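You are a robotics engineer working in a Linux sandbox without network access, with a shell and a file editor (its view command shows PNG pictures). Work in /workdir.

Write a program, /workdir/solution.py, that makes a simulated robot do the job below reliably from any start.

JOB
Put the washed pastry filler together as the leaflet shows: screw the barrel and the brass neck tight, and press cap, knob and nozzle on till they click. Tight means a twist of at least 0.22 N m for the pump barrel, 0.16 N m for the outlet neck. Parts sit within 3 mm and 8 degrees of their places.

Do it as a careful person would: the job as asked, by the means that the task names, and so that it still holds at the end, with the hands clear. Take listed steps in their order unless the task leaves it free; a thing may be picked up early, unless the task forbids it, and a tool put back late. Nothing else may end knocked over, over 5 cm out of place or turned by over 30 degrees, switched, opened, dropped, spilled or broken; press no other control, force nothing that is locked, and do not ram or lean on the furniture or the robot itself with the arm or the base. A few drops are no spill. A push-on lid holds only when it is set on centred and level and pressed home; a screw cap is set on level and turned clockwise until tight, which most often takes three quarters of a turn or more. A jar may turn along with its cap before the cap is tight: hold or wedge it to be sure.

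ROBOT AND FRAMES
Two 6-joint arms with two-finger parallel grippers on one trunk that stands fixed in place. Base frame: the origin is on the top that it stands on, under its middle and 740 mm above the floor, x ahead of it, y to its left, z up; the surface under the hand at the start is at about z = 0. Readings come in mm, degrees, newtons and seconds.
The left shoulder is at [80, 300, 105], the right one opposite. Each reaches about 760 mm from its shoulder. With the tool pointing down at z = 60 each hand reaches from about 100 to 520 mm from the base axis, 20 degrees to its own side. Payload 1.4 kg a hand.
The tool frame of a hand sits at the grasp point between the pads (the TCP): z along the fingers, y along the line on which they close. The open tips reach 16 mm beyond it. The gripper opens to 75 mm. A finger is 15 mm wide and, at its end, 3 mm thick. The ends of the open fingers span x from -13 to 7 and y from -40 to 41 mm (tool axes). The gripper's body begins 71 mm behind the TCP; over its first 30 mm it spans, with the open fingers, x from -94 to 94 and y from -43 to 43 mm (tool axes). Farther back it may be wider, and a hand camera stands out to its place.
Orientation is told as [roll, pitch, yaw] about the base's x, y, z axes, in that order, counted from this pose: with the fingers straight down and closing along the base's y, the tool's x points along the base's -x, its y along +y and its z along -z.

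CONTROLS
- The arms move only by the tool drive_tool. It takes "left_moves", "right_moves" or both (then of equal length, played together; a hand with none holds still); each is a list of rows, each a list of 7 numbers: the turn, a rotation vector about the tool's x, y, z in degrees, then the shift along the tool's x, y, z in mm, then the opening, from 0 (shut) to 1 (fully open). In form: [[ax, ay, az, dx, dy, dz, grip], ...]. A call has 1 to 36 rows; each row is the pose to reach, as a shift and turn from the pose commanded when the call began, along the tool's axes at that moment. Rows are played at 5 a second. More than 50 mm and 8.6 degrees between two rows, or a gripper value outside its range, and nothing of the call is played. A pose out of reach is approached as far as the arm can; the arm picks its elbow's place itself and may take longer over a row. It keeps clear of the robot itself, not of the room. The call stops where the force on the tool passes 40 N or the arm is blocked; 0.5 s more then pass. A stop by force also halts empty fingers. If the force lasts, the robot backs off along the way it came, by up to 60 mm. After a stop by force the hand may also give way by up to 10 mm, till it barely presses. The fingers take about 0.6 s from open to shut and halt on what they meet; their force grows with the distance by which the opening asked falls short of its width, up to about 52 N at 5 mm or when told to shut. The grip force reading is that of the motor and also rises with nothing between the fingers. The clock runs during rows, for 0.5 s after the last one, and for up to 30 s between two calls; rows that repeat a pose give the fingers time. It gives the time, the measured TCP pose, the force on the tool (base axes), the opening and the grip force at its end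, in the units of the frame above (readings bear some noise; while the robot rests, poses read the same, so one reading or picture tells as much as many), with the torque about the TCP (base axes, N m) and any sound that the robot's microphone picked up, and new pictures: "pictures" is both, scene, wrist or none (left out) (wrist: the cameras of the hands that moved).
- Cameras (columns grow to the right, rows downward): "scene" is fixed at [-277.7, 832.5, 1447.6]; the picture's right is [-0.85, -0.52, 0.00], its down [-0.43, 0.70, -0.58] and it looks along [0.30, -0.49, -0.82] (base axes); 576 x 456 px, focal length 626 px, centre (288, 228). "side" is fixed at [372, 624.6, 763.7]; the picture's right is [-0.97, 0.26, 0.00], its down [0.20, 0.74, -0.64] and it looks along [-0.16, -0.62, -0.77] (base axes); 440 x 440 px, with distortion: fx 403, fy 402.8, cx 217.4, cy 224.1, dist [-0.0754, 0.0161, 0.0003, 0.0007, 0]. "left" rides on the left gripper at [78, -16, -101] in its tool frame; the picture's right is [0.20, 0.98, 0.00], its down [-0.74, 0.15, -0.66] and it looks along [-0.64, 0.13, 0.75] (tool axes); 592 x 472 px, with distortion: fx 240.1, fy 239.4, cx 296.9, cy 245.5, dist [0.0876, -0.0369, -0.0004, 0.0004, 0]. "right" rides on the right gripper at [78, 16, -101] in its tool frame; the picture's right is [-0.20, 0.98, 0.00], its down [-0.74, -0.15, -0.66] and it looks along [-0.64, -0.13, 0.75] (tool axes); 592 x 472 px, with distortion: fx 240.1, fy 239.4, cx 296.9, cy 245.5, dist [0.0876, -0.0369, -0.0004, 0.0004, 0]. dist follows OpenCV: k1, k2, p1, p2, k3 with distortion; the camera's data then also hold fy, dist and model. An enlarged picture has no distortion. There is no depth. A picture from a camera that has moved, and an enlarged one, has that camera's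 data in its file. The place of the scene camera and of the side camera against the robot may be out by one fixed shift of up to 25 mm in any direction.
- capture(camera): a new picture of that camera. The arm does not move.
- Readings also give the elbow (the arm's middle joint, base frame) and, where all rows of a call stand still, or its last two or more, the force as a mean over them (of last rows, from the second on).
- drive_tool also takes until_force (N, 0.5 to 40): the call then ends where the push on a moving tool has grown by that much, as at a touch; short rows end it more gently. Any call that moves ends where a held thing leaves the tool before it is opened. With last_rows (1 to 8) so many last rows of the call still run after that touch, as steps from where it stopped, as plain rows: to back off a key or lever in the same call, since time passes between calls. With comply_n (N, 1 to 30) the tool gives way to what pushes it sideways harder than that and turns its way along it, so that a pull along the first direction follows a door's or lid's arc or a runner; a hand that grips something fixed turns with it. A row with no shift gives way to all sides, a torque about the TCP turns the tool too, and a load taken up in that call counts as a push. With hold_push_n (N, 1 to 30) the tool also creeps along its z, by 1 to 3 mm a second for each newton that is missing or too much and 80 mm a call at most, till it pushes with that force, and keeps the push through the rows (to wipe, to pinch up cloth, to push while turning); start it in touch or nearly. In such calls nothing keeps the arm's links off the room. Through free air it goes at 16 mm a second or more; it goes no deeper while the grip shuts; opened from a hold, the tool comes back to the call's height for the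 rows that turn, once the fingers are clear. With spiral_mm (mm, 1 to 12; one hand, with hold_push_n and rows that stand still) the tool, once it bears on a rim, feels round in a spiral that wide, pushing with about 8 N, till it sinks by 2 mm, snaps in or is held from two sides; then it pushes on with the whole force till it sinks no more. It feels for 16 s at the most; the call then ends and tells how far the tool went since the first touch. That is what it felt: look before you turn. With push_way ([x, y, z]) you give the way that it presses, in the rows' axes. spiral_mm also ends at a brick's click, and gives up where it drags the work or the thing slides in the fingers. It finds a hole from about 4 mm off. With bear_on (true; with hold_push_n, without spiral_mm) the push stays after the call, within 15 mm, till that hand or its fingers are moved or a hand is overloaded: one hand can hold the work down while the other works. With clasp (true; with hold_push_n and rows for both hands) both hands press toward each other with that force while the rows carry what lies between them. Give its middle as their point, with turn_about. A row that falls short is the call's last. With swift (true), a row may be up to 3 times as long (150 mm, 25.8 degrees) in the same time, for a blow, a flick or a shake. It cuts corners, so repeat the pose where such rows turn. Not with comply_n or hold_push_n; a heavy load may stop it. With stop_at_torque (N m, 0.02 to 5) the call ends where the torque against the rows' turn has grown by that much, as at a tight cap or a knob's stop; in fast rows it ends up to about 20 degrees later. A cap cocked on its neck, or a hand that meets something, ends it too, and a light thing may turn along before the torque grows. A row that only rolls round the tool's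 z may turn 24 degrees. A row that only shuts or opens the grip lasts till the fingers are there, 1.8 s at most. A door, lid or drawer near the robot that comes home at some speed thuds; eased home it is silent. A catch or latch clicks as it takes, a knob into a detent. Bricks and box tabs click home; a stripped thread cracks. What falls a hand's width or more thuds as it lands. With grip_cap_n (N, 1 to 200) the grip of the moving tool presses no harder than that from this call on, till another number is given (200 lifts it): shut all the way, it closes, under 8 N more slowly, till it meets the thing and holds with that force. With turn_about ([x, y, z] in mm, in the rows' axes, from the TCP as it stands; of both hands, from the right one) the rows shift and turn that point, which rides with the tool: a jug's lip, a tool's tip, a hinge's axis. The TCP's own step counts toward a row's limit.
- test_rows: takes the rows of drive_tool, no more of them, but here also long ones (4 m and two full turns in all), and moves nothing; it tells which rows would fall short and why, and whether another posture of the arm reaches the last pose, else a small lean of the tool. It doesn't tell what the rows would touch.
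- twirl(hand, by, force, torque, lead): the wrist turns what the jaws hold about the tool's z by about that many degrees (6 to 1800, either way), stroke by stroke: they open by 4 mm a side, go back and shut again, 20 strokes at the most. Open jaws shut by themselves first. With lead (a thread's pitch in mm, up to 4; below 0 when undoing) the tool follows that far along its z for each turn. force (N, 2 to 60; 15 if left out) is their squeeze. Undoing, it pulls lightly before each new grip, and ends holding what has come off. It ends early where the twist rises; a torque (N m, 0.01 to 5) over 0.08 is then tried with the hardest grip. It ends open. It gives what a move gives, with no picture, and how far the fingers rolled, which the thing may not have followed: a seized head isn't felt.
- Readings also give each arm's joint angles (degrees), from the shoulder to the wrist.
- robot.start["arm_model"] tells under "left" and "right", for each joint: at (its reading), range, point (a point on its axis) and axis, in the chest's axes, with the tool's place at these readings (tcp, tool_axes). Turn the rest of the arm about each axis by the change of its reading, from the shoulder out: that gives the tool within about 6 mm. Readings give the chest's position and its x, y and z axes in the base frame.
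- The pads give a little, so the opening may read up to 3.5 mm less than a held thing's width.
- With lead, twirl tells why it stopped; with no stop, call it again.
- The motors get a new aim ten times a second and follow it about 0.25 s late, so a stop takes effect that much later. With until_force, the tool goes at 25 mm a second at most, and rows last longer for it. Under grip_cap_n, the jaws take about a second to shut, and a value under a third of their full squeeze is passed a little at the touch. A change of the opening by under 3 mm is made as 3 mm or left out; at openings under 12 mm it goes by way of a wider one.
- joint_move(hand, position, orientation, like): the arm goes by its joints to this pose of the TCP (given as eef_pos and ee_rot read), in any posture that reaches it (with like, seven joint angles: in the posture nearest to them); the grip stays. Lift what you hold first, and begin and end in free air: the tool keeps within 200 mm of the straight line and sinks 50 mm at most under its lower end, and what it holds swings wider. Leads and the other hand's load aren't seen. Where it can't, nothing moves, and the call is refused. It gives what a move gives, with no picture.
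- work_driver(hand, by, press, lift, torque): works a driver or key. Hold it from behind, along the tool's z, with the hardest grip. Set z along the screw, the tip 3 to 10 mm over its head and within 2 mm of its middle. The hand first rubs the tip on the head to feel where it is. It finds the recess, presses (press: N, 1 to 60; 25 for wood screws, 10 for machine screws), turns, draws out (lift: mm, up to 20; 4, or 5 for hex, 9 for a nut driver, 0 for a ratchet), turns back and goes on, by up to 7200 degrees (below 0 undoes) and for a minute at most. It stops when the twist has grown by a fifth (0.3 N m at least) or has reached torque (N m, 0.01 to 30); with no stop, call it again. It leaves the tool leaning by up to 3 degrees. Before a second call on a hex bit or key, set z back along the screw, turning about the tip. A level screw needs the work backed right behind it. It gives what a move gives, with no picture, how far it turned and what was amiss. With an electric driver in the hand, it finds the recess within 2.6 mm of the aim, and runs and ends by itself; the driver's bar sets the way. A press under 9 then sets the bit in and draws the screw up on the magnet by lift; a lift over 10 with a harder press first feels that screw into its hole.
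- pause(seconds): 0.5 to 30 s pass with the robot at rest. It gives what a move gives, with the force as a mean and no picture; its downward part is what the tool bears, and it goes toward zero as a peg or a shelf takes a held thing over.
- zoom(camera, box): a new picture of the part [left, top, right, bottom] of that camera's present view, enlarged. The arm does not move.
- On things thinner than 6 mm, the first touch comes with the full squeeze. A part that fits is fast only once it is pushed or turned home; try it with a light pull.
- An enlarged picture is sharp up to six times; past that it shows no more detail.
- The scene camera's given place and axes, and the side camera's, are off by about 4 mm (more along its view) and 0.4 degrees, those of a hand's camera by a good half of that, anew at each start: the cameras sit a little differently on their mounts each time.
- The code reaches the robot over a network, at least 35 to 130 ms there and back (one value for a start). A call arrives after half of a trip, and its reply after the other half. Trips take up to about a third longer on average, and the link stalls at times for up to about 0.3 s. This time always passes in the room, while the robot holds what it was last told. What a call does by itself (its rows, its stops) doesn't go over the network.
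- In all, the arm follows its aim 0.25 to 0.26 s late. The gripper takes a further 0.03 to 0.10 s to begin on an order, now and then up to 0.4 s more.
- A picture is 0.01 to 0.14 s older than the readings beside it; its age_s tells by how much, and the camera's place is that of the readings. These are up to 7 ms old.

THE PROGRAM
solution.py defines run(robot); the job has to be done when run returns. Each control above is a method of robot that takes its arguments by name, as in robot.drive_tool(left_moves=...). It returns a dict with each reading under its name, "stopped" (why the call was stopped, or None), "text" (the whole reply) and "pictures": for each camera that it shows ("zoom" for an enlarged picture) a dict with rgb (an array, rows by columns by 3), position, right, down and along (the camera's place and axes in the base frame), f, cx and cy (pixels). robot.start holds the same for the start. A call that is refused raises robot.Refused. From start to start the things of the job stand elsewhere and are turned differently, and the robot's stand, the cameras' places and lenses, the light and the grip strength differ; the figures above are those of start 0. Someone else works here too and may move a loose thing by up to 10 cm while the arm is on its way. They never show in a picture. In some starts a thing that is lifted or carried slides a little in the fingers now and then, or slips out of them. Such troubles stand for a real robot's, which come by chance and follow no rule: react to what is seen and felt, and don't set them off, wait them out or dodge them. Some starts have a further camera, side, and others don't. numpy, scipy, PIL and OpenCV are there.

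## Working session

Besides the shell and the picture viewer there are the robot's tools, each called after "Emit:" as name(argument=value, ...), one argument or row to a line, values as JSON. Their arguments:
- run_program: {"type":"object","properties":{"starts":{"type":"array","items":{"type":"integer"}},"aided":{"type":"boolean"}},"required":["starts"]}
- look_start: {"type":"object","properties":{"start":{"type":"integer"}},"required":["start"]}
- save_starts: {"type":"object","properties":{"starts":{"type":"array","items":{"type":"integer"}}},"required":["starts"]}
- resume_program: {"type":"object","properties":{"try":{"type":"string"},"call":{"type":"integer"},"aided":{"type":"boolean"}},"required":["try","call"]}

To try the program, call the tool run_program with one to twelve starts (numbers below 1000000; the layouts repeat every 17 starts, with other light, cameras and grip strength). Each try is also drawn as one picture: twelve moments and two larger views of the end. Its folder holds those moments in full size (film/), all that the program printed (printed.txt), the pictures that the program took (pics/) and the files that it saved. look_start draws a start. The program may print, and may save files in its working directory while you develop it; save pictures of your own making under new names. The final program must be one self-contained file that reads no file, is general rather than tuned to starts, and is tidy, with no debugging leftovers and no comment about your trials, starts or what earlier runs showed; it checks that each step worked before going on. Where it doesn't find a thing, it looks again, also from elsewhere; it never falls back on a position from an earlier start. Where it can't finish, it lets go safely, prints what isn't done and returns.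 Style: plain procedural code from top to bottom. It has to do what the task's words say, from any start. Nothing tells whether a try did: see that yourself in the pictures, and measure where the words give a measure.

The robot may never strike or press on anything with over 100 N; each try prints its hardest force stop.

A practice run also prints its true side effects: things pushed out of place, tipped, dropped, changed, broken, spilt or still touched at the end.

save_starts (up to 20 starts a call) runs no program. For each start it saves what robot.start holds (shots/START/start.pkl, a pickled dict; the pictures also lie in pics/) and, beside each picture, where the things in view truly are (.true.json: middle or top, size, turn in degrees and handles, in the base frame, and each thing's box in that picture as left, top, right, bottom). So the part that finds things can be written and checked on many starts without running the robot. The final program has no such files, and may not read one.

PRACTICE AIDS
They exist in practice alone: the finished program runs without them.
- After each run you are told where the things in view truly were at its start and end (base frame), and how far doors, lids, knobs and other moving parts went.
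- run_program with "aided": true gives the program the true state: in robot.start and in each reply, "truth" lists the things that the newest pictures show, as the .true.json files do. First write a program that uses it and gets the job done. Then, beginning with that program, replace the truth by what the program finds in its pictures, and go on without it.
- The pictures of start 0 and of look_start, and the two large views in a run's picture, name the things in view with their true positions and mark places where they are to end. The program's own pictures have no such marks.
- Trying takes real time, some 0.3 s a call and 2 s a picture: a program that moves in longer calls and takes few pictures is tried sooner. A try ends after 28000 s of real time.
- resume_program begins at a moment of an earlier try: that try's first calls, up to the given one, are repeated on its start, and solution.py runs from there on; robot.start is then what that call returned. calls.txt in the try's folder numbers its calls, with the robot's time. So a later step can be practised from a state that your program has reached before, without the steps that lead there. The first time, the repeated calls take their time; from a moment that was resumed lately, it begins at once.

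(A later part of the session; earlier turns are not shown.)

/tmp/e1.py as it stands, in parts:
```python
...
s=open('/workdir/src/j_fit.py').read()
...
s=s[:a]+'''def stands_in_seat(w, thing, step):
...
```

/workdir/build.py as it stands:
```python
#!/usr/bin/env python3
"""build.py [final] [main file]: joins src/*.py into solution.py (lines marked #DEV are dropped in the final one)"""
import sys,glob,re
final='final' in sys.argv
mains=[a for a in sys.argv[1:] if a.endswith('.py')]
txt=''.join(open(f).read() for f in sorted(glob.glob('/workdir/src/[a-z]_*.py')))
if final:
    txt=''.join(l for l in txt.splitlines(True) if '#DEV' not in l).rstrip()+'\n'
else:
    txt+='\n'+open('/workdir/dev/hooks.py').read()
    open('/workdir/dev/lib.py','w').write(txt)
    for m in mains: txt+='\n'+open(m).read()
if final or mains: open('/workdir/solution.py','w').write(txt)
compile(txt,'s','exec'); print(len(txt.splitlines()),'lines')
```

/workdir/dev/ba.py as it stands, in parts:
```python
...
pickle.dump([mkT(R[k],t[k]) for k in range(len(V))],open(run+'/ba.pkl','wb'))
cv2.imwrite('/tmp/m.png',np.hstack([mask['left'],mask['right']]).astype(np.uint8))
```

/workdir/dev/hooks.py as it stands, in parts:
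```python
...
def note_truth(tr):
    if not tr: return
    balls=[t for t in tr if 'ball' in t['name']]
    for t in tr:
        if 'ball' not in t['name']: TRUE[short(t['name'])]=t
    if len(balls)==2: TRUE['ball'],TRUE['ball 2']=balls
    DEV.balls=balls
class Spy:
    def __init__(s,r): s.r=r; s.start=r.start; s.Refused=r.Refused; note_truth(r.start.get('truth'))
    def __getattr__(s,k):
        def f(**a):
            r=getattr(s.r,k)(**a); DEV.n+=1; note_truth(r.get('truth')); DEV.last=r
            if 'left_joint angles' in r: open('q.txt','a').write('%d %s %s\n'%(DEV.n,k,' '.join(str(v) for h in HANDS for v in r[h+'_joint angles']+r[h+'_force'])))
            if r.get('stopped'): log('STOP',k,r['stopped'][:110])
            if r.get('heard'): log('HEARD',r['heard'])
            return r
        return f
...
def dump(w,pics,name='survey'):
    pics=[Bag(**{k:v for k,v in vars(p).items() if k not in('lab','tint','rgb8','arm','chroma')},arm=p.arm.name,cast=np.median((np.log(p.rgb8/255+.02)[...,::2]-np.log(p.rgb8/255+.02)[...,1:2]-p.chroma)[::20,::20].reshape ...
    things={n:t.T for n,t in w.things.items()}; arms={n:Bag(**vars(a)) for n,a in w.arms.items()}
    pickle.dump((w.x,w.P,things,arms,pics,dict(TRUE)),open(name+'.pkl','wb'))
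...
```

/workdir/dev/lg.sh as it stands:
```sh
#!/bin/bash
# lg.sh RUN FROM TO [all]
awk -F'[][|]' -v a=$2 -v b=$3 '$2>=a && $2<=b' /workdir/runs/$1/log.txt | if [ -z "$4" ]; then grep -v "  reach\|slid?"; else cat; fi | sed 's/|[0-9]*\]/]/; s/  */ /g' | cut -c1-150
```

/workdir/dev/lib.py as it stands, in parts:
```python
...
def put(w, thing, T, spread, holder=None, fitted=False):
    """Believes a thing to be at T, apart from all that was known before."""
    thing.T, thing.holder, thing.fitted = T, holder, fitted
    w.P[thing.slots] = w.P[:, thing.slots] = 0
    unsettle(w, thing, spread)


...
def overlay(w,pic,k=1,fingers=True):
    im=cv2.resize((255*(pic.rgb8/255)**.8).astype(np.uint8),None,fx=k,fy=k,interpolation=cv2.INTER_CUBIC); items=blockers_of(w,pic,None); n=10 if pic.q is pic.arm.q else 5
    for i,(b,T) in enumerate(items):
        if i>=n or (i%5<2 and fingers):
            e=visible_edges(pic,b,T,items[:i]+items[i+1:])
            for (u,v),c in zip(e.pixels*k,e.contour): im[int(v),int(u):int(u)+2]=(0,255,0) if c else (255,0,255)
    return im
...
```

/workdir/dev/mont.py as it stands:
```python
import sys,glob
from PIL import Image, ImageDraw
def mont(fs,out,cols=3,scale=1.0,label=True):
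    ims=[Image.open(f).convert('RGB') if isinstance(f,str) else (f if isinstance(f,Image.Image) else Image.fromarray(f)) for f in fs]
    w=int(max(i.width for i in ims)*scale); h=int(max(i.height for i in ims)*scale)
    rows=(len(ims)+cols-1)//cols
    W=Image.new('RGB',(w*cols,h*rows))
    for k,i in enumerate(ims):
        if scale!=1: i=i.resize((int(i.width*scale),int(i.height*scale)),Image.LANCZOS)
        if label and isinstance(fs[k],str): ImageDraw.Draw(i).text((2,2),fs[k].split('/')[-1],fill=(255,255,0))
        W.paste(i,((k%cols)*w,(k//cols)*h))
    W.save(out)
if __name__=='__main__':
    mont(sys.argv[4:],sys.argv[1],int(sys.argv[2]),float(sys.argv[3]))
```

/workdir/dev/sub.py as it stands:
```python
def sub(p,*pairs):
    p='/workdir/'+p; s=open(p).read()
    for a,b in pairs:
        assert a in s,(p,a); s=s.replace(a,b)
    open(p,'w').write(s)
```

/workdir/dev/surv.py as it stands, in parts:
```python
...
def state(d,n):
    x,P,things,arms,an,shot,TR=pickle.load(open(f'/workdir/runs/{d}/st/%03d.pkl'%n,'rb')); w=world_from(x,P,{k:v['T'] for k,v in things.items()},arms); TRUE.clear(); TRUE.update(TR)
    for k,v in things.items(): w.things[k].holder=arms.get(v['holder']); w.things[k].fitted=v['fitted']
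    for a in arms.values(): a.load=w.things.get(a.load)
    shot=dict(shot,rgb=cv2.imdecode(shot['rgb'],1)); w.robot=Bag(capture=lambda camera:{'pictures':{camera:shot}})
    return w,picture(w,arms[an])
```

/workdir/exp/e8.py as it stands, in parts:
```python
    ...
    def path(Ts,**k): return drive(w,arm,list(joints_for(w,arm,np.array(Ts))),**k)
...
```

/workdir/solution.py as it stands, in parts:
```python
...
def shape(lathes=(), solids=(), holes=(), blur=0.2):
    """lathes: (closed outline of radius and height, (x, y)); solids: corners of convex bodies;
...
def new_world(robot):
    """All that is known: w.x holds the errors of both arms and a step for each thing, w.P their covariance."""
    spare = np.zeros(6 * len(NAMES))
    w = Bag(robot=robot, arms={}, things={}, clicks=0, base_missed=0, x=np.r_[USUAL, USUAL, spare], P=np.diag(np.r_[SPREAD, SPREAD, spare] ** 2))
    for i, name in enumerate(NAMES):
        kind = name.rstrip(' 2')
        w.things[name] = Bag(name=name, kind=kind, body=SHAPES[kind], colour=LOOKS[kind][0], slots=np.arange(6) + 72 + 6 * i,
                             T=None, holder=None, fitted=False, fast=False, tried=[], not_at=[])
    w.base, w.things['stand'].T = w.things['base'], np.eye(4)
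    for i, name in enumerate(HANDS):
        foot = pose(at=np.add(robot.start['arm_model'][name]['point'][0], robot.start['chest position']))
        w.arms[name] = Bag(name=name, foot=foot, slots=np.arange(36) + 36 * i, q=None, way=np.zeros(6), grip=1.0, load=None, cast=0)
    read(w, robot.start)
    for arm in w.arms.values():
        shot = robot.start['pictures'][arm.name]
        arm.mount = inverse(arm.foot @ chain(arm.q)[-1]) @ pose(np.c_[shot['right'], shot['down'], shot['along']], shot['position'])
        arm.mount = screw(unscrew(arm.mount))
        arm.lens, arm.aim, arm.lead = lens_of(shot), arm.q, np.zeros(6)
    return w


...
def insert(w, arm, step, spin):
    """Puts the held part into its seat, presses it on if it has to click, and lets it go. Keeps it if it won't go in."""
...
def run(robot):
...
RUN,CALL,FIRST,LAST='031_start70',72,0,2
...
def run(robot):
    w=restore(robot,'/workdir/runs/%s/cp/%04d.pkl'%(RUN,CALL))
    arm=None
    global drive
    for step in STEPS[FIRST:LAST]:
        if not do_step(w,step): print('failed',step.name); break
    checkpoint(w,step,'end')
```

```bash
cd /workdir; df -h . | tail -1; du -sh runs; python3 - <<'E'
import sys; sys.path.insert(0,'dev')
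from sub import sub
sub('dev/hooks.py',("""    def __init__(s,r): s.r=r; s.start=r.start; s.Refused=r.Refused; note_truth(r.start.get('truth'))
""","""    def __init__(s,r): s.r=r; s.start=r.start; s.Refused=r.Refused; note_truth(r.start.get('truth')); tape('start',{},r.start)
"""),("""DEV.n+=1; note_truth""","""DEV.n+=1; tape(k,a,r); note_truth"""),
("class Spy:","""TAPE=[False]
def tape(k,a,r):
    if TAPE[0]:
        r=dict(r,pictures={n:dict(p,rgb=cv2.imencode('.png',p['rgb'])[1]) for n,p in (r.get('pictures') or {}).items()})
        with open('tape.pkl','ab') as f: pickle.dump((k,a,r),f)
class Spy:"""))
E
echo "TAPE[0]=True" > exp/tape.py; python3 build.py exp/tape.py
cat > dev/replay.py <<'E'
"""replay.py RUN [file]: plays a run's tape through a program and reports the first call that differs."""
import sys,pickle,cv2,numpy as np,importlib.util,os,time
cv2.setNumThreads(1)
f=open('/workdir/runs/%s/tape.pkl'%sys.argv[1],'rb')
def nxt():
    k,a,r=pickle.load(f); r['pictures']={n:dict(p,rgb=cv2.imdecode(p['rgb'],1)) for n,p in r['pictures'].items()}; return k,a,r
class Differs(BaseException): pass
class R:
    Refused=type('Refused',(Exception,),{}); start=nxt()[2]; n=0; worst=0
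    def __getattr__(s,k):
        def g(**a):
            k0,a0,r=nxt(); R.n+=1
            if k!=k0 or a.keys()!=a0.keys(): raise Differs((R.n,k,k0,list(a),list(a0)))
            for key in a:
                if isinstance(a[key],str): d=0 if a[key]==a0[key] else 9
                else: d=np.abs(np.subtract(a[key],a0[key])).max() if np.shape(a[key])==np.shape(a0[key]) else 9
                R.worst=max(R.worst,d)
                if d>0.05: raise Differs((R.n,k,key,d,np.shape(a[key]),np.shape(a0[key])))
            return r
        return g
spec=importlib.util.spec_from_file_location('sol',sys.argv[2] if len(sys.argv)>2 else '/workdir/solution.py'); m=importlib.util.module_from_spec(spec); spec.loader.exec_module(m)
os.makedirs('/tmp/rp',exist_ok=True); os.chdir('/tmp/rp'); t=time.time()
try: m.run(R()); print(sys.argv[1],'same',R.n,'calls, worst',R.worst,'%.0f s'%(time.time()-t))
except Differs as e: print(sys.argv[1],'DIFFERS',e,'worst',R.worst)
E
```

```text
/dev/vda        252G   14G   68G  17% /
12G	runs
2039 lines
```

Emit:
run_program(
  starts=[83,84,86,87,88,89,90,92],
  aided=true,
)

```text
start 83: the program ran to its end; ended at 1287 s after 732 calls; force stops 0; side effects: none; picture: runs/035_start83/film.png
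truly, at the start (base frame, mm): valve ball middle [253.0, 195.0, 27.0], turned -89.0 degrees; valve ball middle [252.0, 245.0, 27.0], turned -89.0 degrees; valve cage middle [309.0, 418.0, 23.0], turned -26.0 degrees; hopper middle [422.0, 198.0, 56.0], turned -98.0 degrees; hopper cover middle [324.0, 311.0, 27.0], turned -89.0 degrees; gasket middle [313.0, 206.0, 23.0], turned -89.0 degrees; piston middle [432.0, -313.0, 70.0], turned 162.0 degrees; drip collar middle [154.0, -360.0, 7.0], turned 13.0 degrees; pump barrel middle [441.0, -178.0, 31.0], turned -150.0 degrees; barrel cap middle [161.0, -255.0, 8.0], turned -100.0 degrees; plunger knob middle [352.0, -321.0, 25.0], turned 74.0 degrees; outlet neck middle [260.0, -211.0, 27.0], turned 92.0 degrees; nozzle middle [319.0, -133.0, 16.0], turned 87.0 degrees; hopper board middle [337.0, 267.0, 12.0], turned -89.0 degrees; pump board middle [340.0, -255.0, 11.0], turned -90.0 degrees; pastry filler base middle [345.0, 15.0, 25.0], turned -90.0 degrees
truly, at the end (base frame, mm): valve ball middle [345.0, 93.0, 27.0], turned -111.0 degrees; valve ball middle [345.0, -69.0, 27.0], turned -134.0 degrees; valve cage middle [345.0, 93.0, 44.0], turned -40.0 degrees; hopper middle [346.0, 93.0, 83.0], turned -118.0 degrees; hopper cover middle [324.0, 311.0, 27.0], turned -89.0 degrees; gasket middle [345.0, 2.0, 37.0], turned 18.0 degrees; piston middle [345.0, 3.0, 96.0], turned -163.0 degrees; drip collar middle [344.0, -69.0, 79.0], turned 17.0 degrees; pump barrel middle [345.0, 3.0, 76.0], turned -154.0 degrees; barrel cap middle [345.0, 3.0, 112.0], turned -135.0 degrees; plunger knob middle [345.0, 3.0, 154.0], turned 125.0 degrees; outlet neck middle [345.0, -69.0, 62.0], turned -65.0 degrees;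 nozzle middle [345.0, -69.0, 100.0], turned -141.0 degrees; hopper board middle [337.0, 267.0, 12.0], turned -89.0 degrees; pump board middle [340.0, -255.0, 11.0], turned -90.0 degrees
Not fitted: cover

start 84: the program ran to its end; ended at 461 s after 229 calls; force stops 0; side effects: none; picture: runs/035_start84/film.png
truly, at the start (base frame, mm): valve ball middle [264.0, 32.0, 27.0], turned -91.0 degrees; valve ball middle [265.0, 82.0, 27.0], turned -91.0 degrees; valve cage middle [192.0, 123.0, 23.0], turned -2.0 degrees; hopper middle [440.0, 105.0, 56.0], turned 177.0 degrees; hopper cover middle [339.0, 146.0, 27.0], turned -91.0 degrees; gasket middle [324.0, 41.0, 23.0], turned -91.0 degrees; piston middle [399.0, -467.0, 70.0], turned -47.0 degrees; drip collar middle [99.0, -581.0, 7.0], turned -38.0 degrees; pump barrel middle [362.0, -334.0, 20.0], turned 90.0 degrees; barrel cap middle [169.0, -480.0, 8.0], turned 136.0 degrees; plunger knob middle [300.0, -404.0, 25.0], turned -100.0 degrees; outlet neck middle [351.0, -551.0, 27.0], turned 129.0 degrees; nozzle middle [453.0, -453.0, 22.0], turned 70.0 degrees; pastry filler base middle [345.0, -185.0, 25.0], turned -90.0 degrees; pump board middle [352.0, -477.0, 11.0], turned -93.0 degrees; filler leaflet middle [602.0, -186.0, 133.0], turned -91.0 degrees
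truly, at the end (base frame, mm): valve ball middle [345.0, -164.0, 58.0], turned -53.0 degrees; valve ball middle [265.0, 82.0, 27.0], turned -91.0 degrees; valve cage middle [192.0, 123.0, 23.0], turned -2.0 degrees; hopper middle [440.0, 105.0, 56.0], turned 177.0 degrees; hopper cover middle [339.0, 146.0, 27.0], turned -91.0 degrees; gasket middle [324.0, 41.0, 23.0], turned -91.0 degrees; piston middle [399.0, -467.0, 70.0], turned -47.0 degrees; drip collar middle [99.0, -581.0, 7.0], turned -38.0 degrees; pump barrel middle [362.0, -334.0, 20.0], turned 90.0 degrees; barrel cap middle [169.0, -480.0, 8.0], turned 136.0 degrees; plunger knob middle [300.0, -404.0, 25.0], turned -100.0 degrees; outlet neck middle [351.0, -551.0, 27.0], turned 129.0 degrees; nozzle middle [453.0, -453.0, 22.0], turned 70.0 degrees; pump board middle [352.0, -477.0, 11.0], turned -93.0 degrees
Not fitted: ball, ball 2, cage, gasket, barrel, neck, piston, cap, knob, nozzle, collar, hopper, cover

start 86: the program ran to its end; ended at 1491 s after 840 calls; force stops 0; side effects: none; picture: runs/035_start86/film.png
truly, at the start (base frame, mm): valve ball middle [268.0, 396.0, 27.0], turned -83.0 degrees; valve ball middle [262.0, 446.0, 27.0], turned -83.0 degrees; valve cage middle [314.0, 524.0, 35.0], turned -98.0 degrees; hopper middle [417.0, 450.0, 56.0], turned -83.0 degrees; hopper cover middle [419.0, 563.0, 27.0], turned 132.0 degrees; gasket middle [326.0, 413.0, 23.0], turned -83.0 degrees; piston middle [387.0, -120.0, 70.0], turned -32.0 degrees; drip collar middle [224.0, -101.0, 19.0], turned -13.0 degrees; pump barrel middle [379.0, 74.0, 20.0], turned 90.0 degrees; barrel cap middle [187.0, -180.0, 8.0], turned 83.0 degrees; plunger knob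 middle [224.0, -25.0, 25.0], turned -18.0 degrees; outlet neck middle [326.0, 47.0, 27.0], turned -4.0 degrees; nozzle middle [375.0, -67.0, 21.0], turned -21.0 degrees; hopper board middle [344.0, 476.0, 12.0], turned -83.0 degrees; pump board middle [340.0, -55.0, 11.0], turned -90.0 degrees; pastry filler base middle [345.0, 215.0, 25.0], turned -90.0 degrees
truly, at the end (base frame, mm): valve ball middle [345.0, 131.0, 27.0], turned -62.0 degrees; valve ball middle [345.0, 293.0, 27.0], turned -110.0 degrees; valve cage middle [345.0, 293.0, 44.0], turned 178.0 degrees; hopper middle [345.0, 293.0, 83.0], turned -110.0 degrees; hopper cover middle [344.0, 292.0, 135.0], turned 87.0 degrees; gasket middle [344.0, 203.0, 36.0], turned 156.0 degrees; piston middle [345.0, 203.0, 96.0], turned 4.0 degrees; drip collar middle [344.0, 131.0, 79.0], turned -17.0 degrees; pump barrel middle [345.0, 203.0, 76.0], turned 82.0 degrees; barrel cap middle [345.0, 203.0, 112.0], turned 150.0 degrees; plunger knob middle [345.0, 203.0, 154.0], turned -137.0 degrees; outlet neck middle [345.0, 131.0, 62.0], turned -121.0 degrees; nozzle middle [344.0, 131.0, 100.0], turned 151.0 degrees; hopper board middle [344.0, 476.0, 12.0], turned -83.0 degrees; pastry filler base middle [345.0, 215.0, 25.0], turned -90.0 degrees
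The pastry filler is assembled.

start 87: the program ran to its end; ended at 724 s after 406 calls; force stops 0; side effects: none; picture: runs/035_start87/film.png
truly, at the start (base frame, mm): valve ball middle [263.0, 108.0, 27.0], turned -91.0 degrees; valve ball middle [264.0, 158.0, 27.0], turned -91.0 degrees; valve cage middle [151.0, 272.0, 10.0], turned 98.0 degrees; hopper middle [444.0, 200.0, 56.0], turned 71.0 degrees; hopper cover middle [338.0, 222.0, 27.0], turned -91.0 degrees; gasket middle [323.0, 117.0, 23.0], turned -91.0 degrees; piston middle [401.0, -179.0, 19.0], turned 179.0 degrees; drip collar middle [132.0, -458.0, 7.0], turned 159.0 degrees; pump barrel middle [456.0, -307.0, 32.0], turned 148.0 degrees; barrel cap middle [187.0, -353.0, 8.0], turned -173.0 degrees; plunger knob middle [370.0, -315.0, 25.0], turned -156.0 degrees; outlet neck middle [236.0, -214.0, 15.0], turned 94.0 degrees; nozzle middle [446.0, -407.0, 21.0], turned -48.0 degrees; pump board middle [340.0, -355.0, 11.0], turned -90.0 degrees; hopper board middle [349.0, 177.0, 12.0], turned -91.0 degrees; pastry filler base middle [345.0, -85.0, 25.0], turned -90.0 degrees
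truly, at the end (base frame, mm): valve ball middle [345.0, -169.0, 27.0], turned -32.0 degrees; valve ball middle [345.0, -7.0, 27.0], turned -131.0 degrees; valve cage middle [345.0, -7.0, 44.0], turned 9.0 degrees; hopper middle [412.0, 225.0, 56.0], turned 72.0 degrees; hopper cover middle [338.0, 222.0, 27.0], turned -91.0 degrees; gasket middle [345.0, -98.0, 37.0], turned 76.0 degrees; piston middle [401.0, -179.0, 19.0], turned 179.0 degrees; drip collar middle [132.0, -458.0, 7.0], turned 159.0 degrees; pump barrel middle [724.0, -403.0, 20.0], turned -10.0 degrees; barrel cap middle [187.0, -353.0, 8.0], turned -173.0 degrees; plunger knob middle [370.0, -315.0, 25.0], turned -156.0 degrees; outlet neck middle [236.0, -214.0, 15.0], turned 94.0 degrees; nozzle middle [446.0, -407.0, 21.0], turned -48.0 degrees; pump board middle [340.0, -355.0, 11.0], turned -90.0 degrees
Not fitted: barrel, neck, piston, cap, knob, nozzle, collar, hopper, cover

start 88: the program ran to its end; ended at 1278 s after 756 calls; force stops 0; side effects: none; picture: runs/035_start88/film.png
truly, at the start (base frame, mm): valve ball middle [265.0, 204.0, 27.0], turned -91.0 degrees; valve ball middle [266.0, 254.0, 27.0], turned -91.0 degrees; valve cage middle [313.0, 277.0, 35.0], turned 78.0 degrees; hopper middle [412.0, 204.0, 56.0], turned -117.0 degrees; hopper cover middle [411.0, 354.0, 27.0], turned 151.0 degrees; gasket middle [325.0, 213.0, 23.0], turned -91.0 degrees; piston middle [457.0, -182.0, 70.0], turned 178.0 degrees; drip collar middle [250.0, -373.0, 15.0], turned -76.0 degrees; pump barrel middle [387.0, -151.0, 32.0], turned 109.0 degrees; barrel cap middle [213.0, -281.0, 17.0], turned 16.0 degrees; plunger knob middle [411.0, -329.0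, 25.0], turned -33.0 degrees; outlet neck middle [213.0, -123.0, 16.0], turned -20.0 degrees; nozzle middle [440.0, -235.0, 23.0], turned -104.0 degrees; hopper board middle [351.0, 273.0, 12.0], turned -91.0 degrees; pump board middle [340.0, -255.0, 11.0], turned -90.0 degrees; pastry filler base middle [345.0, 15.0, 25.0], turned -90.0 degrees
truly, at the end (base frame, mm): valve ball middle [345.0, -69.0, 27.0], turned -95.0 degrees; valve ball middle [345.0, 93.0, 27.0], turned -38.0 degrees; valve cage middle [346.0, 93.0, 44.0], turned -35.0 degrees; hopper middle [344.0, 93.0, 83.0], turned -143.0 degrees; hopper cover middle [344.0, 94.0, 135.0], turned 100.0 degrees; gasket middle [346.0, 3.0, 36.0], turned 98.0 degrees; piston middle [345.0, 3.0, 96.0], turned -146.0 degrees; drip collar middle [346.0, -69.0, 79.0], turned 102.0 degrees; pump barrel middle [345.0, 3.0, 76.0], turned 178.0 degrees; barrel cap middle [345.0, 3.0, 112.0], turned -56.0 degrees; plunger knob middle [345.0, 3.0, 154.0], turned 56.0 degrees; outlet neck middle [345.0, -69.0, 62.0], turned -138.0 degrees; nozzle middle [345.0, -69.0, 100.0], turned -111.0 degrees; hopper board middle [351.0, 273.0, 12.0], turned -91.0 degrees; pump board middle [340.0, -255.0, 11.0], turned -90.0 degrees
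The pastry filler is assembled.

start 89: the program ran to its end; ended at 1357 s after 756 calls; force stops 0; side effects: none; picture: runs/035_start89/film.png
truly, at the start (base frame, mm): valve ball middle [253.0, 219.0, 27.0], turned -88.0 degrees; valve ball middle [251.0, 269.0, 27.0], turned -88.0 degrees; valve cage middle [168.0, 253.0, 10.0], turned 91.0 degrees; hopper middle [407.0, 259.0, 56.0], turned -89.0 degrees; hopper cover middle [322.0, 336.0, 27.0], turned -88.0 degrees; gasket middle [312.0, 231.0, 23.0], turned -88.0 degrees; piston middle [323.0, -322.0, 70.0], turned -96.0 degrees; drip collar middle [254.0, -373.0, 15.0], turned 99.0 degrees; pump barrel middle [407.0, -245.0, 31.0], turned 66.0 degrees; barrel cap middle [255.0, -250.0, 20.0], turned 90.0 degrees; plunger knob middle [370.0, -335.0, 25.0], turned 91.0 degrees; outlet neck middle [448.0, -103.0, 15.0], turned 97.0 degrees; nozzle middle [286.0, -126.0, 9.0], turned 81.0 degrees; hopper board middle [335.0, 292.0, 12.0], turned -88.0 degrees; pump board middle [340.0, -255.0, 11.0], turned -90.0 degrees; pastry filler base middle [345.0, 15.0, 25.0], turned -90.0 degrees
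truly, at the end (base frame, mm): valve ball middle [345.0, 93.0, 27.0], turned -80.0 degrees; valve ball middle [345.0, -69.0, 27.0], turned -174.0 degrees; valve cage middle [344.0, 93.0, 44.0], turned 167.0 degrees; hopper middle [345.0, 93.0, 83.0], turned -123.0 degrees; hopper cover middle [344.0, 93.0, 135.0], turned -139.0 degrees; gasket middle [344.0, 2.0, 36.0], turned -84.0 degrees; piston middle [345.0, 3.0, 96.0], turned -48.0 degrees; drip collar middle [345.0, -69.0, 79.0], turned -80.0 degrees; pump barrel middle [345.0, 3.0, 76.0], turned 147.0 degrees; barrel cap middle [345.0, 3.0, 112.0], turned 137.0 degrees; plunger knob middle [345.0, 3.0, 154.0], turned 133.0 degrees; outlet neck middle [345.0, -69.0, 62.0], turned -4.0 degrees; nozzle middle [345.0, -69.0, 100.0], turned -2.0 degrees; hopper board middle [335.0, 292.0, 12.0], turned -88.0 degrees; pump board middle [340.0, -255.0, 11.0], turned -90.0 degrees
The pastry filler is assembled.

start 90: the program ran to its end; ended at 1220 s after 706 calls; force stops 0; side effects: none; picture: runs/035_start90/film.png
truly, at the start (base frame, mm): valve ball middle [274.0, 389.0, 27.0], turned -80.0 degrees; valve ball middle [265.0, 438.0, 27.0], turned -80.0 degrees; valve cage middle [177.0, 496.0, 23.0], turned 87.0 degrees; hopper middle [427.0, 407.0, 56.0], turned -167.0 degrees; hopper cover middle [383.0, 554.0, 27.0], turned 165.0 degrees; gasket middle [332.0, 409.0, 23.0], turned -80.0 degrees; piston middle [444.0, -67.0, 70.0], turned -133.0 degrees; drip collar middle [135.0, -84.0, 7.0], turned -1.0 degrees; pump barrel middle [410.0, -5.0, 50.0], turned 90.0 degrees; barrel cap middle [181.0, -166.0, 8.0], turned -179.0 degrees; plunger knob middle [403.0, -132.0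, 25.0], turned 66.0 degrees; outlet neck middle [441.0, 71.0, 16.0], turned -155.0 degrees; nozzle middle [333.0, -94.0, 22.0], turned -51.0 degrees; pastry filler base middle [345.0, 215.0, 25.0], turned -90.0 degrees; filler leaflet middle [600.0, 207.0, 133.0], turned -90.0 degrees; hopper board middle [345.0, 473.0, 12.0], turned -80.0 degrees
truly, at the end (base frame, mm): valve ball middle [345.0, 293.0, 27.0], turned -101.0 degrees; valve ball middle [344.0, 131.0, 27.0], turned -129.0 degrees; valve cage middle [344.0, 293.0, 44.0], turned 3.0 degrees; hopper middle [344.0, 293.0, 83.0], turned 171.0 degrees; hopper cover middle [344.0, 292.0, 135.0], turned 130.0 degrees; gasket middle [344.0, 203.0, 37.0], turned 170.0 degrees; piston middle [345.0, 203.0, 96.0], turned -107.0 degrees; drip collar middle [344.0, 131.0, 79.0], turned -159.0 degrees; pump barrel middle [345.0, 203.0, 76.0], turned 110.0 degrees; barrel cap middle [345.0, 203.0, 112.0], turned -38.0 degrees; plunger knob middle [345.0, 203.0, 154.0], turned 101.0 degrees; outlet neck middle [344.0, 131.0, 62.0], turned -179.0 degrees; nozzle middle [344.0, 131.0, 100.0], turned -33.0 degrees; hopper board middle [345.0, 473.0, 12.0], turned -80.0 degrees; pastry filler base middle [345.0, 215.0, 25.0], turned -90.0 degrees
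The pastry filler is assembled.

start 92: the program ran to its end; ended at 1136 s after 656 calls; force stops 0; side effects: none; picture: runs/035_start92/film.png
truly, at the start (base frame, mm): valve ball middle [247.0, 277.0, 27.0], turned -102.0 degrees; valve ball middle [257.0, 326.0, 27.0], turned -102.0 degrees; valve cage middle [236.0, 390.0, 35.0], turned 177.0 degrees; hopper middle [425.0, 250.0, 56.0], turned -167.0 degrees; hopper cover middle [342.0, 374.0, 27.0], turned -102.0 degrees; gasket middle [307.0, 274.0, 23.0], turned -102.0 degrees; piston middle [349.0, -261.0, 70.0], turned -40.0 degrees; drip collar middle [186.0, -321.0, 7.0], turned 26.0 degrees; pump barrel middle [457.0, -252.0, 32.0], turned 60.0 degrees; barrel cap middle [163.0, -227.0, 8.0], turned -103.0 degrees; plunger knob middle [239.0, -117.0, 25.0], turned -79.0 degrees; outlet neck middle [385.0, -182.0, 28.0], turned 88.0 degrees; nozzle middle [403.0, -112.0, 22.0], turned 165.0 degrees; hopper board middle [344.0, 327.0, 12.0], turned -102.0 degrees; pump board middle [350.0, -201.0, 11.0], turned -91.0 degrees; pastry filler base middle [345.0, 65.0, 25.0], turned -90.0 degrees
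truly, at the end (base frame, mm): valve ball middle [345.0, 143.0, 27.0], turned -113.0 degrees; valve ball middle [345.0, -19.0, 27.0], turned 53.0 degrees; valve cage middle [345.0, 143.0, 44.0], turned 152.0 degrees; hopper middle [344.0, 143.0, 83.0], turned 170.0 degrees; hopper cover middle [345.0, 143.0, 135.0], turned -142.0 degrees; gasket middle [344.0, 54.0, 36.0], turned 97.0 degrees; piston middle [345.0, 53.0, 96.0], turned 7.0 degrees; drip collar middle [345.0, -19.0, 79.0], turned 30.0 degrees; pump barrel middle [345.0, 53.0, 76.0], turned -178.0 degrees; barrel cap middle [345.0, 53.0, 112.0], turned 103.0 degrees; plunger knob middle [345.0, 53.0, 154.0], turned -60.0 degrees; outlet neck middle [345.0, -19.0, 62.0], turned -85.0 degrees; nozzle middle [345.0, -19.0, 100.0], turned 173.0 degrees; hopper board middle [344.0, 328.0, 12.0], turned -102.0 degrees; pump board middle [349.0, -202.0, 11.0], turned -91.0 degrees
The pastry filler is assembled.
```

```bash
cd /workdir; grep -n "DONE hopper" -A45 runs/035_start83/log.txt | grep -v reach | sed 's/|[0-9]*\]/]/' | cut -c1-160 | head -50
```

```text
542:[691] DONE hopper
543-[691] == CP 691 cover 
544-[695]   base? 0.38
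545-[695] inspect cover [327.9 309.9 30.5] 0.48 [ 2.2  0.1 -2.1] tilt 169/0
546-[695] plan cover left lean -90 G [-3.0 0.0 20.0] first inf last inf onward inf 0
547-[695] == CP 695 cover 
548-[699]   base? 0.37
549-[699] inspect cover [323.9 310.7 28.2] 0.49 [ 1.4 -0.2 -3.3] tilt 166/0
550-[699] plan cover left lean -90 G [-3.0 0.0 20.0] first inf last inf onward inf 0
551-[699] == CP 699 cover 
552-[703]   base? 0.36
553-[703] inspect cover [323.6 311.5 27.4] 0.50 [ 1.2  0.1 -4. ] tilt 166/0
554-[703] plan cover left lean -90 G [-3.0 0.0 20.0] first inf last inf onward inf 0
555-[703] == CP 703 cover 
556-[707]   base? 0.36
557-[707] inspect cover [324.0 311.7 26.7] 0.50 [ 1.   0.5 -4.4] tilt 165/0
558-[707] plan cover left lean -90 G [-3.0 0.0 20.0] first inf last inf onward inf 0
559-[707] == CP 707 cover 
560-[711]   base? 0.36
561-[711] inspect cover [324.3 311.9 26.4] 0.50 [ 0.9  0.7 -4.4] tilt 164/0
562-[711] plan cover left lean -90 G [-3.0 0.0 20.0] first inf last inf onward inf 0
563-[711] == CP 711 cover 
564-[715]   base? 0.37
565-[715] inspect cover [324.5 312.0 26.4] 0.49 [ 0.7  0.8 -4.4] tilt 163/0
566-[715] plan cover left lean -90 G [-3.0 0.0 20.0] first inf last inf onward inf 0
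567-[715] == CP 715 cover 
568-[719]   base? 0.35
569-[719] inspect cover [324.6 312.2 26.4] 0.49 [ 0.7  0.8 -4.4] tilt 163/0
570-[719] plan cover left lean -90 G [-3.0 0.0 20.0] first inf last inf onward inf 0
571-[719] == CP 719 cover 
572-[723]   base? 0.35
573-[723] inspect cover [324.7 312.2 26.4] 0.49 [ 0.8  0.8 -4.3] tilt 163/0
574-[723] plan cover left lean -90 G [-3.0 0.0 20.0] first inf last inf onward inf 0
575-[723] == CP 723 cover 
576-[727]   base? 0.36
577-[727] inspect cover [324.7 312.2 26.5] 0.49 [ 0.6  1.  -4.2] tilt 162/0
578-[727] plan cover left lean -90 G [-3.0 0.0 20.0] first inf last inf onward inf 0
579-[727] == CP 727 cover 
580-[731]   base? 0.36
581-[731] inspect cover [324.8 312.3 26.6] 0.49 [ 0.5  0.9 -4. ] tilt 161/0
582-[731] plan cover left lean -90 G [-3.0 0.0 20.0] first inf last inf onward inf 0
583-[732] END 1
```

```bash
cd /workdir; dev/lg.sh 035_start84 0 229 | head -80
```

```text
[24] pin right base 0.50
[27] pin left base 0.69
[33] boards [0.50 0.59 0.54 0.47]
[36] pin right pump board 0.59
[39] pin left hopper board 0.54
[52] base? 0.18
[56] base? 0.01
[66] collar 0.40 [-56.3 3.5 -2.1] tilt 177/0
[66] gasket 0.53 [-3.5 -2.7 -2.5] tilt 1/0
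[66] knob 0.46 [-54.7 5.5 -6.2] tilt 1/0
[66] cage 0.48 [-4.7 -1.9 -1.2] tilt 1/0
[66] neck 0.39 [-57.4 2.9 -1.2] tilt 89/90
[66] cover 0.63 [-3.9 5. -4.7] tilt 0/0
[66] hopper 0.48 [-2.9 -2.8 0.2] tilt 0/0
[66] cap 0.67 [-60. 1.5 -1.2] tilt 20/0
[66] barrel 0 None
[66] nozzle 0.39 [-40.6 -53.3 19.4] tilt 8/102
[66] piston 0.30 [-426.7 -2.6 -12.6] tilt 1/0
[66] ball 0.53 [-3.3 3.1 -5.6] tilt 1/0
[66] ball 2 0.51 [-3.6 -5.6 0.5] tilt 0/0
[66] == CP 66 ball 
[71] base? 0.36
[71] inspect ball [268.5 58.2 21.4] 0.62 [-3.7 -3.9 0.2] tilt 1/0
[71] plan ball right lean 0 G [-1.0 0.0 19.0] first 20.43 last 3.64 onward 3.64 0
[75] see ball (0.57 1 1.13 [5.3 2.5 0.8 0.1 -0.1 0.0]) 0 [-5.3 0.5 0.3] tilt 1/0
[78] see ball (0.54 1 0.79 [-0.83 0.51 -0.32 -0.01 0.02 0.09]) 0 [-5.6 0.2 0.3] tilt 1/0
[82] close ball [0.3 -0.0 -1.1 0.3 0.1 0.2]
[83] gap 14.70 16
[85] see ball (0.43 0.70 0.24 [-0.34 -0.15 0.61 -0.17 0.08 -0.05]) 0 [-57.2 1. 0.6] tilt 1/1
[89] base? 0.31
[89] see ball (0.54 0.69 0.82 [-1.1 0.1 0.8 -0.0 0.4 -0.0]) 0 [-57.3 0.5 -1.6] tilt 0/2
[89] over seat [-0.81 -0.27 0.42 0.13 0.18 0.14]
[92] base? 0.35
[92] see ball (0.64 0.70 0.49 [-0.67 0.07 0.78 -0.07 0.04 -0.01]) 0 [-57.1 0.3 -0.7] tilt 0/2
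[92] over seat [-0.50 0.47 0.30 -0.04 -0.19 0.20]
[93] == CP 93 ball held 126
[94] down 52.36 [-0.5 -0.2 1.1]
[98] ball 0.75 1
[100] ball 0.78 1
[102] ball 0.82 1
[102] LOOSE
[102] == CP 102 ball 
[106] inspect ball [344.0 -134.4 57.2] 0 None
[108] base? 0.38
[114] base? 0.33
[114] search ball 0 170 4 [ 345 -164 58] yaw -53 tilt 2
[119] base? 0.32
[136] base? 0.35
[138] base? 0.36
[138] search ball 140 400 11 [ 345 -164 58] yaw -53 tilt 2
[143] inspect ball [255.8 56.7 28.6] 0.61 [-3.9 -2.9 1.5] tilt 0/0
[143] plan ball right lean -10 G [-2.9 0.0 18.7] first 19.27 last 4.28 onward 4.28 0
[147] see ball (0.10 1 1.64 [-1.1 -2.6 -1.9 -0.3 0.2 -0.1]) 0 [-3.9 -2.9 1.5] tilt 0/0
[147] see ball (0.10 1 0.53 [-0.6 -2.1 -3.7 -0.5 0.3 -0.1]) 0 [-3.9 -2.9 1.5] tilt 0/0
[148] == CP 148 ball 
[153] inspect ball [257.4 56.6 28.4] 0.63 [-3.7 -2.2 1.3] tilt 1/0
[153] plan ball right lean -20 G [-4.7 0.0 18.0] first 18.99 last 6.09 onward 6.09 0
[157] see ball (0.07 1 0.86 [0.6 2.3 1.2 0.2 -0.1 0.1]) 0 [-3.7 -2.2 1.3] tilt 1/0
[157] see ball (0.10 1 0.51 [-1.8 -0.7 -3.6 -0.4 0.3 0.1]) 0 [-3.7 -2.2 1.3] tilt 1/0
[158] == CP 158 ball 
[163] base? 0.36
[163] inspect ball [258.1 56.4 28.1] 0.61 [-3.4 -1.9 0.7] tilt 1/0
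[163] plan ball right lean 10 G [0.9 0.0 19.0] first 20.87 last 5.52 onward 5.52 0
[167] see ball (0.07 1 0.80 [0.9 2.1 0.1 0.2 -0.1 0.1]) 0 [-3.4 -1.9 0.7] tilt 1/0
[167] see ball (0.07 1 0.28 [0.9 2.5 0.7 0.3 -0.2 0.1]) 0 [-3.4 -1.9 0.7] tilt 1/0
[168] == CP 168 ball 
[173] base? 0.35
[173] inspect ball [258.4 56.1 27.5] 0.62 [-3.2 -1.7 0.5] tilt 1/0
[173] plan ball right lean -30 G [-6.4 0.0 17.0] first 19.09 last 7.95 onward 7.95 0
[177] see ball (0.06 1 0.80 [0.5 2.1 1.4 0.2 -0.1 0.1]) 0 [-3.2 -1.7 0.5] tilt 1/0
[177] see ball (0.11 1 0.83 [-2.6 -1.3 -4.9 -0.6 0.5 0.2]) 0 [-3.2 -1.7 0.5] tilt 1/0
[178] == CP 178 ball 
[183] inspect ball [258.6 56.0 27.4] 0.62 [-3.3 -1.6 0.7] tilt 1/0
[183] plan ball right lean 20 G [2.8 0.0 18.7] first 21.07 last 7.01 onward 7.01 0
[187] see ball (0.08 1 0.56 [0.5 1.8 0.1 0.2 -0.0 0.1]) 0 [-3.3 -1.6 0.7] tilt 1/0
[187] see ball (0.09 1 0.21 [0.3 2.1 0.3 0.3 -0.1 0.1]) 0 [-3.3 -1.6 0.7] tilt 1/0
[188] == CP 188 ball 
[193] base? 0.36
[193] inspect ball [258.8 56.0 27.5] 0.61 [-3.1 -1.4 0.5] tilt 1/0
[193] plan ball right lean -10 G [-2.9 0.0 18.7] first 24.17 last 4.23 onward 4.23 0
```

```bash
cd /workdir; grep -n "DONE gasket" -A200 runs/035_start87/log.txt | grep -v "reach\|slid?" | sed 's/|[0-9]*\]/]/; s/^[0-9]*-//' | cut -c1-160 | head -90
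```

```text
212:[293] DONE gasket
[293] == CP 293 barrel 
[297] ribs 4.68
[297] inspect barrel [463.7 -308.7 30.0] 0.55 [ 0.2  0.5 -0.9] tilt 89/90
[297] plan barrel right lean -58 G [-9.9 0.0 55.0] first 35.17 last 8.29 onward 8.29 0
[300]   see barrel (0.44 0.86 1.35 [1.5 0.3 -0.1 0.9 0.0 0.0]) 1 [ 0.3  0.7 -0.2] tilt 89/90
[304]   see barrel (0.04 0.85 0.08 [0.11 0.10 0.02 0.06 -0.09 0.00]) 1 [ -58.7 -164.3   11.7] tilt 89/90
[304]   see barrel (0.07 0.86 1.29 [3.3 3.4 -1.3 0.0 0.4 0.8]) 1 [ -58.7 -164.3   11.7] tilt 89/90
[305] == CP 305 barrel 
[309] inspect barrel [462.3 -307.0 31.6] 0 None
[317] search barrel 0 170 4 [ 724 -403   20] yaw -10 tilt 90
[337] search barrel 140 400 9 [ 724 -403   20] yaw -10 tilt 90
[359] search barrel 370 2000 10 [ 724 -403   20] yaw -10 tilt 90
[363] inspect barrel [641.2 -691.9 24.6] 0 None
[367] inspect barrel [641.2 -691.9 24.6] 0 None
[371] inspect barrel [641.2 -691.9 24.6] 0 None
[393] search barrel 0 400 10 [ 724 -403   20] yaw -10 tilt 90
[397] inspect barrel [731.8 -402.7 17.8] 0 None
[401] inspect barrel [731.8 -402.7 17.8] 0 None
[405] inspect barrel [731.8 -402.7 17.8] 0 None
[406] END 9
```

```bash
cd /workdir; cat dev/surv.py; ls runs/035_start84/st | head -30 | tr '\n' ' '; ls runs/035_start84/pics | head -30 | tr '\n' ' '; cat /tmp/t7.py
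```

```text
from lib import *
from mont import mont
import glob
def world_from(x,P,things,arms):
    w=Bag(base_missed=0,robot=None,arms=arms,things={},x=x,P=P)
    for i,name in enumerate(NAMES):
        kind=name.rstrip(' 2'); w.things[name]=Bag(name=name,kind=kind,body=SHAPES[kind],colour=LOOKS[kind][0],slots=np.arange(6)+72+6*i,T=things.get(name),holder=None,fitted=False,tried=[],not_at=[],fast=False)
    w.base=w.things['base']; w.things['stand'].T=np.eye(4)
    n=72+6*len(NAMES); w.x=np.r_[x,np.zeros(n-len(x))]; w.P=np.pad(P,(0,n-len(P))); return w
def survey_of(d,name='survey'):
    x,P,things,arms,pics,TR=pickle.load(open(f'/workdir/runs/{d}/{name}.pkl','rb')); w=world_from(x,P,things,arms); TRUE.clear(); TRUE.update(TR)
    for p in pics:
        p.rgb=cv2.imdecode(p.png,1).astype(np.float32)/255; p.lab=cv2.cvtColor(p.rgb,cv2.COLOR_RGB2Lab); p.colour=None; p.rgb8=cv2.imdecode(p.png,1); l=np.log(p.rgb+.02); p.chroma=(l[...,::2]-l[...,1:2]-getattr(p,'cast',0)).astype(np.float16); p.arm=arms[p.arm]; p.q=p.q.copy()
    w.pics=pics; return w
def state(d,n):
    x,P,things,arms,an,shot,TR=pickle.load(open(f'/workdir/runs/{d}/st/%03d.pkl'%n,'rb')); w=world_from(x,P,{k:v['T'] for k,v in things.items()},arms); TRUE.clear(); TRUE.update(TR)
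    for k,v in things.items(): w.things[k].holder=arms.get(v['holder']); w.things[k].fitted=v['fitted']
    for a in arms.values(): a.load=w.things.get(a.load)
    shot=dict(shot,rgb=cv2.imdecode(shot['rgb'],1)); w.robot=Bag(capture=lambda camera:{'pictures':{camera:shot}})
    return w,picture(w,arms[an])
003.pkl 004.pkl 006.pkl 007.pkl 009.pkl 010.pkl 014.pkl 015.pkl 017.pkl 018.pkl 020.pkl 021.pkl 024.pkl 027.pkl 030.pkl 033.pkl 036.pkl 039.pkl 041.pkl 043.pkl 045.pkl 047.pkl 049.pkl 052.pkl 054.pkl 056.pkl 058.pkl 060.pkl 062.pkl 064.pkl 000_left.json 000_left.png 000_right.json 000_right.png 000_scene.json 000_scene.png 000_side.json 000_side.png 003_left.json 003_left.png 004_zoom.json 004_zoom.png 007_left.json 007_left.png 008_zoom.json 008_zoom.png 010_left.json 010_left.png 011_zoom.json 011_zoom.png 016_right.json 016_right.png 017_zoom.json 017_zoom.png 019_right.json 019_right.png 020_zoom.json 020_zoom.png 023_right.json 023_right.png import sys,glob,os; sys.path.insert(0,'/workdir/dev')
from surv import *
run=sys.argv[1]; a=int(sys.argv[2]); hi=int(sys.argv[3])
for f in sorted(glob.glob(f'/workdir/runs/{run}/st/*.pkl'),key=lambda f:int(os.path.basename(f)[:-4])):
    n=int(os.path.basename(f)[:-4])
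    if n>hi: break
    x,P,things,arms,an,shot,TR=pickle.load(open(f,'rb'))
    if an==HANDS[a]:
        s=x[36*a:36*a+36]; sd=np.sqrt(np.diag(P))[36*a:36*a+36]
        print(n,'off',s[OFFSET].round(1),'foot',s[FOOT].round(1),'mount',s[MOUNT].round(1),sd[MOUNT].round(1),'sag',s[SAG].round(1)[1:5])
```

```bash
cd /workdir; export OMP_NUM_THREADS=1 OPENBLAS_NUM_THREADS=1; python3 /tmp/t7.py 035_start84 1 66 | cut -c1-150| tail -9; python3 /tmp/t7.py 035_start84 0 66 | cut -c1-150| tail -7; cat > /tmp/a.py <<'E'
import sys; sys.path.insert(0,'/workdir/dev')
from surv import *
ims=[]
w,p=state('035_start84',27); T=w.base.T; print(T[:3,3])
w,p=state('035_start84',24); put(w,w.base,T,[0]*6); ims.append(overlay(w,p))
for n in (27,30):
    w,p=state('035_start84',n); ims.append(overlay(w,p)); print(w.base.T[:3,3])
mont(ims,'/tmp/m.png',3,1)
E
python3 /tmp/a.py
```

```text
36 off [ 1.4 -1.1 -1.3 -0.  -2.1  1.7] foot [-3.1 13.2 -0.2 -0.5 -0.2  0.1] mount [ 0.8 -0.8 -1.9  0.2  0.2  0.1] [0.5 0.6 0.4 0.3 0.2 0.1] sag [-0.  
52 off [ 1.8  0.1 -1.8 -1.4 -1.7  3.2] foot [-7.1 18.5 -0.9 -0.   0.1  0.2] mount [ 0.8 -1.  -1.9  0.1  0.2  0.1] [0.5 0.6 0.4 0.2 0.2 0.1] sag [0.1 0
54 off [ 1.6  0.3 -1.7 -1.7 -1.7  2.5] foot [-6.3 19.6 -0.9  0.2  0.   0.1] mount [ 0.9 -0.8 -1.9  0.2  0.2  0.1] [0.5 0.6 0.4 0.2 0.2 0.1] sag [0.1 0
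56 off [ 1.3  0.1 -1.4 -1.5 -1.3  1.9] foot [-3.7 22.2 -0.4  0.2 -0.3  0.1] mount [ 0.8 -0.8 -1.9  0.2  0.2  0.1] [0.5 0.6 0.4 0.2 0.2 0.1] sag [0.1 0
58 off [ 1.2 -0.  -1.5 -1.5 -1.2  1.6] foot [-3.3 22.7 -0.5  0.4 -0.3  0.1] mount [ 0.8 -0.8 -1.8  0.2  0.2  0.1] [0.5 0.6 0.4 0.2 0.2 0.1] sag [0.1 0
60 off [ 1.  -0.1 -1.2 -1.5 -1.4  1.4] foot [-2.5 22.8  0.2  0.4 -0.2  0.1] mount [ 0.8 -1.  -1.9  0.1  0.2  0.1] [0.5 0.5 0.4 0.2 0.2 0.1] sag [0.  0
62 off [ 0.8  0.  -1.  -1.8 -1.4  1.3] foot [-3.  23.   1.   0.3 -0.3  0.1] mount [ 0.8 -1.1 -1.9  0.1  0.2  0.1] [0.5 0.5 0.4 0.2 0.2 0.1] sag [0.  0
64 off [ 0.7 -0.  -0.8 -1.7 -1.5  1.1] foot [-2.4 23.1  1.2  0.3 -0.3  0.1] mount [ 0.8 -1.3 -1.9  0.   0.2  0.1] [0.5 0.5 0.4 0.2 0.2 0.1] sag [0.  0
66 off [ 0.8 -0.  -0.8 -1.8 -1.5  1.2] foot [-2.5 23.   1.2  0.3 -0.3  0.1] mount [ 0.8 -1.3 -1.9  0.   0.2  0.1] [0.5 0.5 0.4 0.2 0.2 0.1] sag [0.  0
33 off [-1.3  0.9 -1.3  1.4 -1.5 -4.6] foot [  2.3 -14.    5.1   0.4  -0.2  -0.1] mount [-0.8 -1.7  4.   0.1 -0.1  0.1] [0.5 0.6 0.4 0.2 0.2 0.2] sag 
39 off [-1.2  1.  -1.5  1.3 -1.6 -4.8] foot [  4.9 -14.8   5.5   0.5  -0.1  -0.1] mount [-0.8 -1.7  4.   0.1 -0.1  0.1] [0.5 0.6 0.4 0.2 0.2 0.2] sag 
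41 off [-0.9  0.7 -0.7  0.6 -1.  -3.9] foot [  6.1 -15.7   5.1   0.3  -0.3  -0.1] mount [-0.8 -1.7  4.   0.1 -0.1  0.1] [0.5 0.6 0.4 0.2 0.2 0.2] sag 
43 off [-0.7  0.7 -0.5  0.9 -0.9 -3.3] foot [  6.9 -16.6   4.4   0.2  -0.3  -0.1] mount [-0.8 -1.7  4.   0.1 -0.1  0.1] [0.5 0.6 0.4 0.2 0.2 0.1] sag 
45 off [-0.5  0.1 -0.2  1.1 -0.5 -2.4] foot [  8.  -17.8   3.5   0.3  -0.3  -0. ] mount [-0.8 -1.7  4.   0.1 -0.1  0.1] [0.5 0.5 0.4 0.2 0.2 0.1] sag 
47 off [-0.4 -0.3 -0.4  1.4 -0.6 -2.4] foot [  8.1 -18.4   3.4   0.2  -0.5  -0. ] mount [-0.6 -1.7  4.   0.1 -0.2  0. ] [0.5 0.5 0.4 0.2 0.2 0.1] sag 
49 off [-0.4 -0.4 -0.4  1.4 -0.6 -2.4] foot [  8.  -18.4   3.3   0.2  -0.5  -0. ] mount [-0.6 -1.7  4.   0.1 -0.2  0. ] [0.5 0.5 0.4 0.2 0.2 0.1] sag 
[ 346.37 -239.17   -0.  ]
[ 346.37 -239.17   -0.  ]
[ 341.33 -211.51   -0.  ]
```

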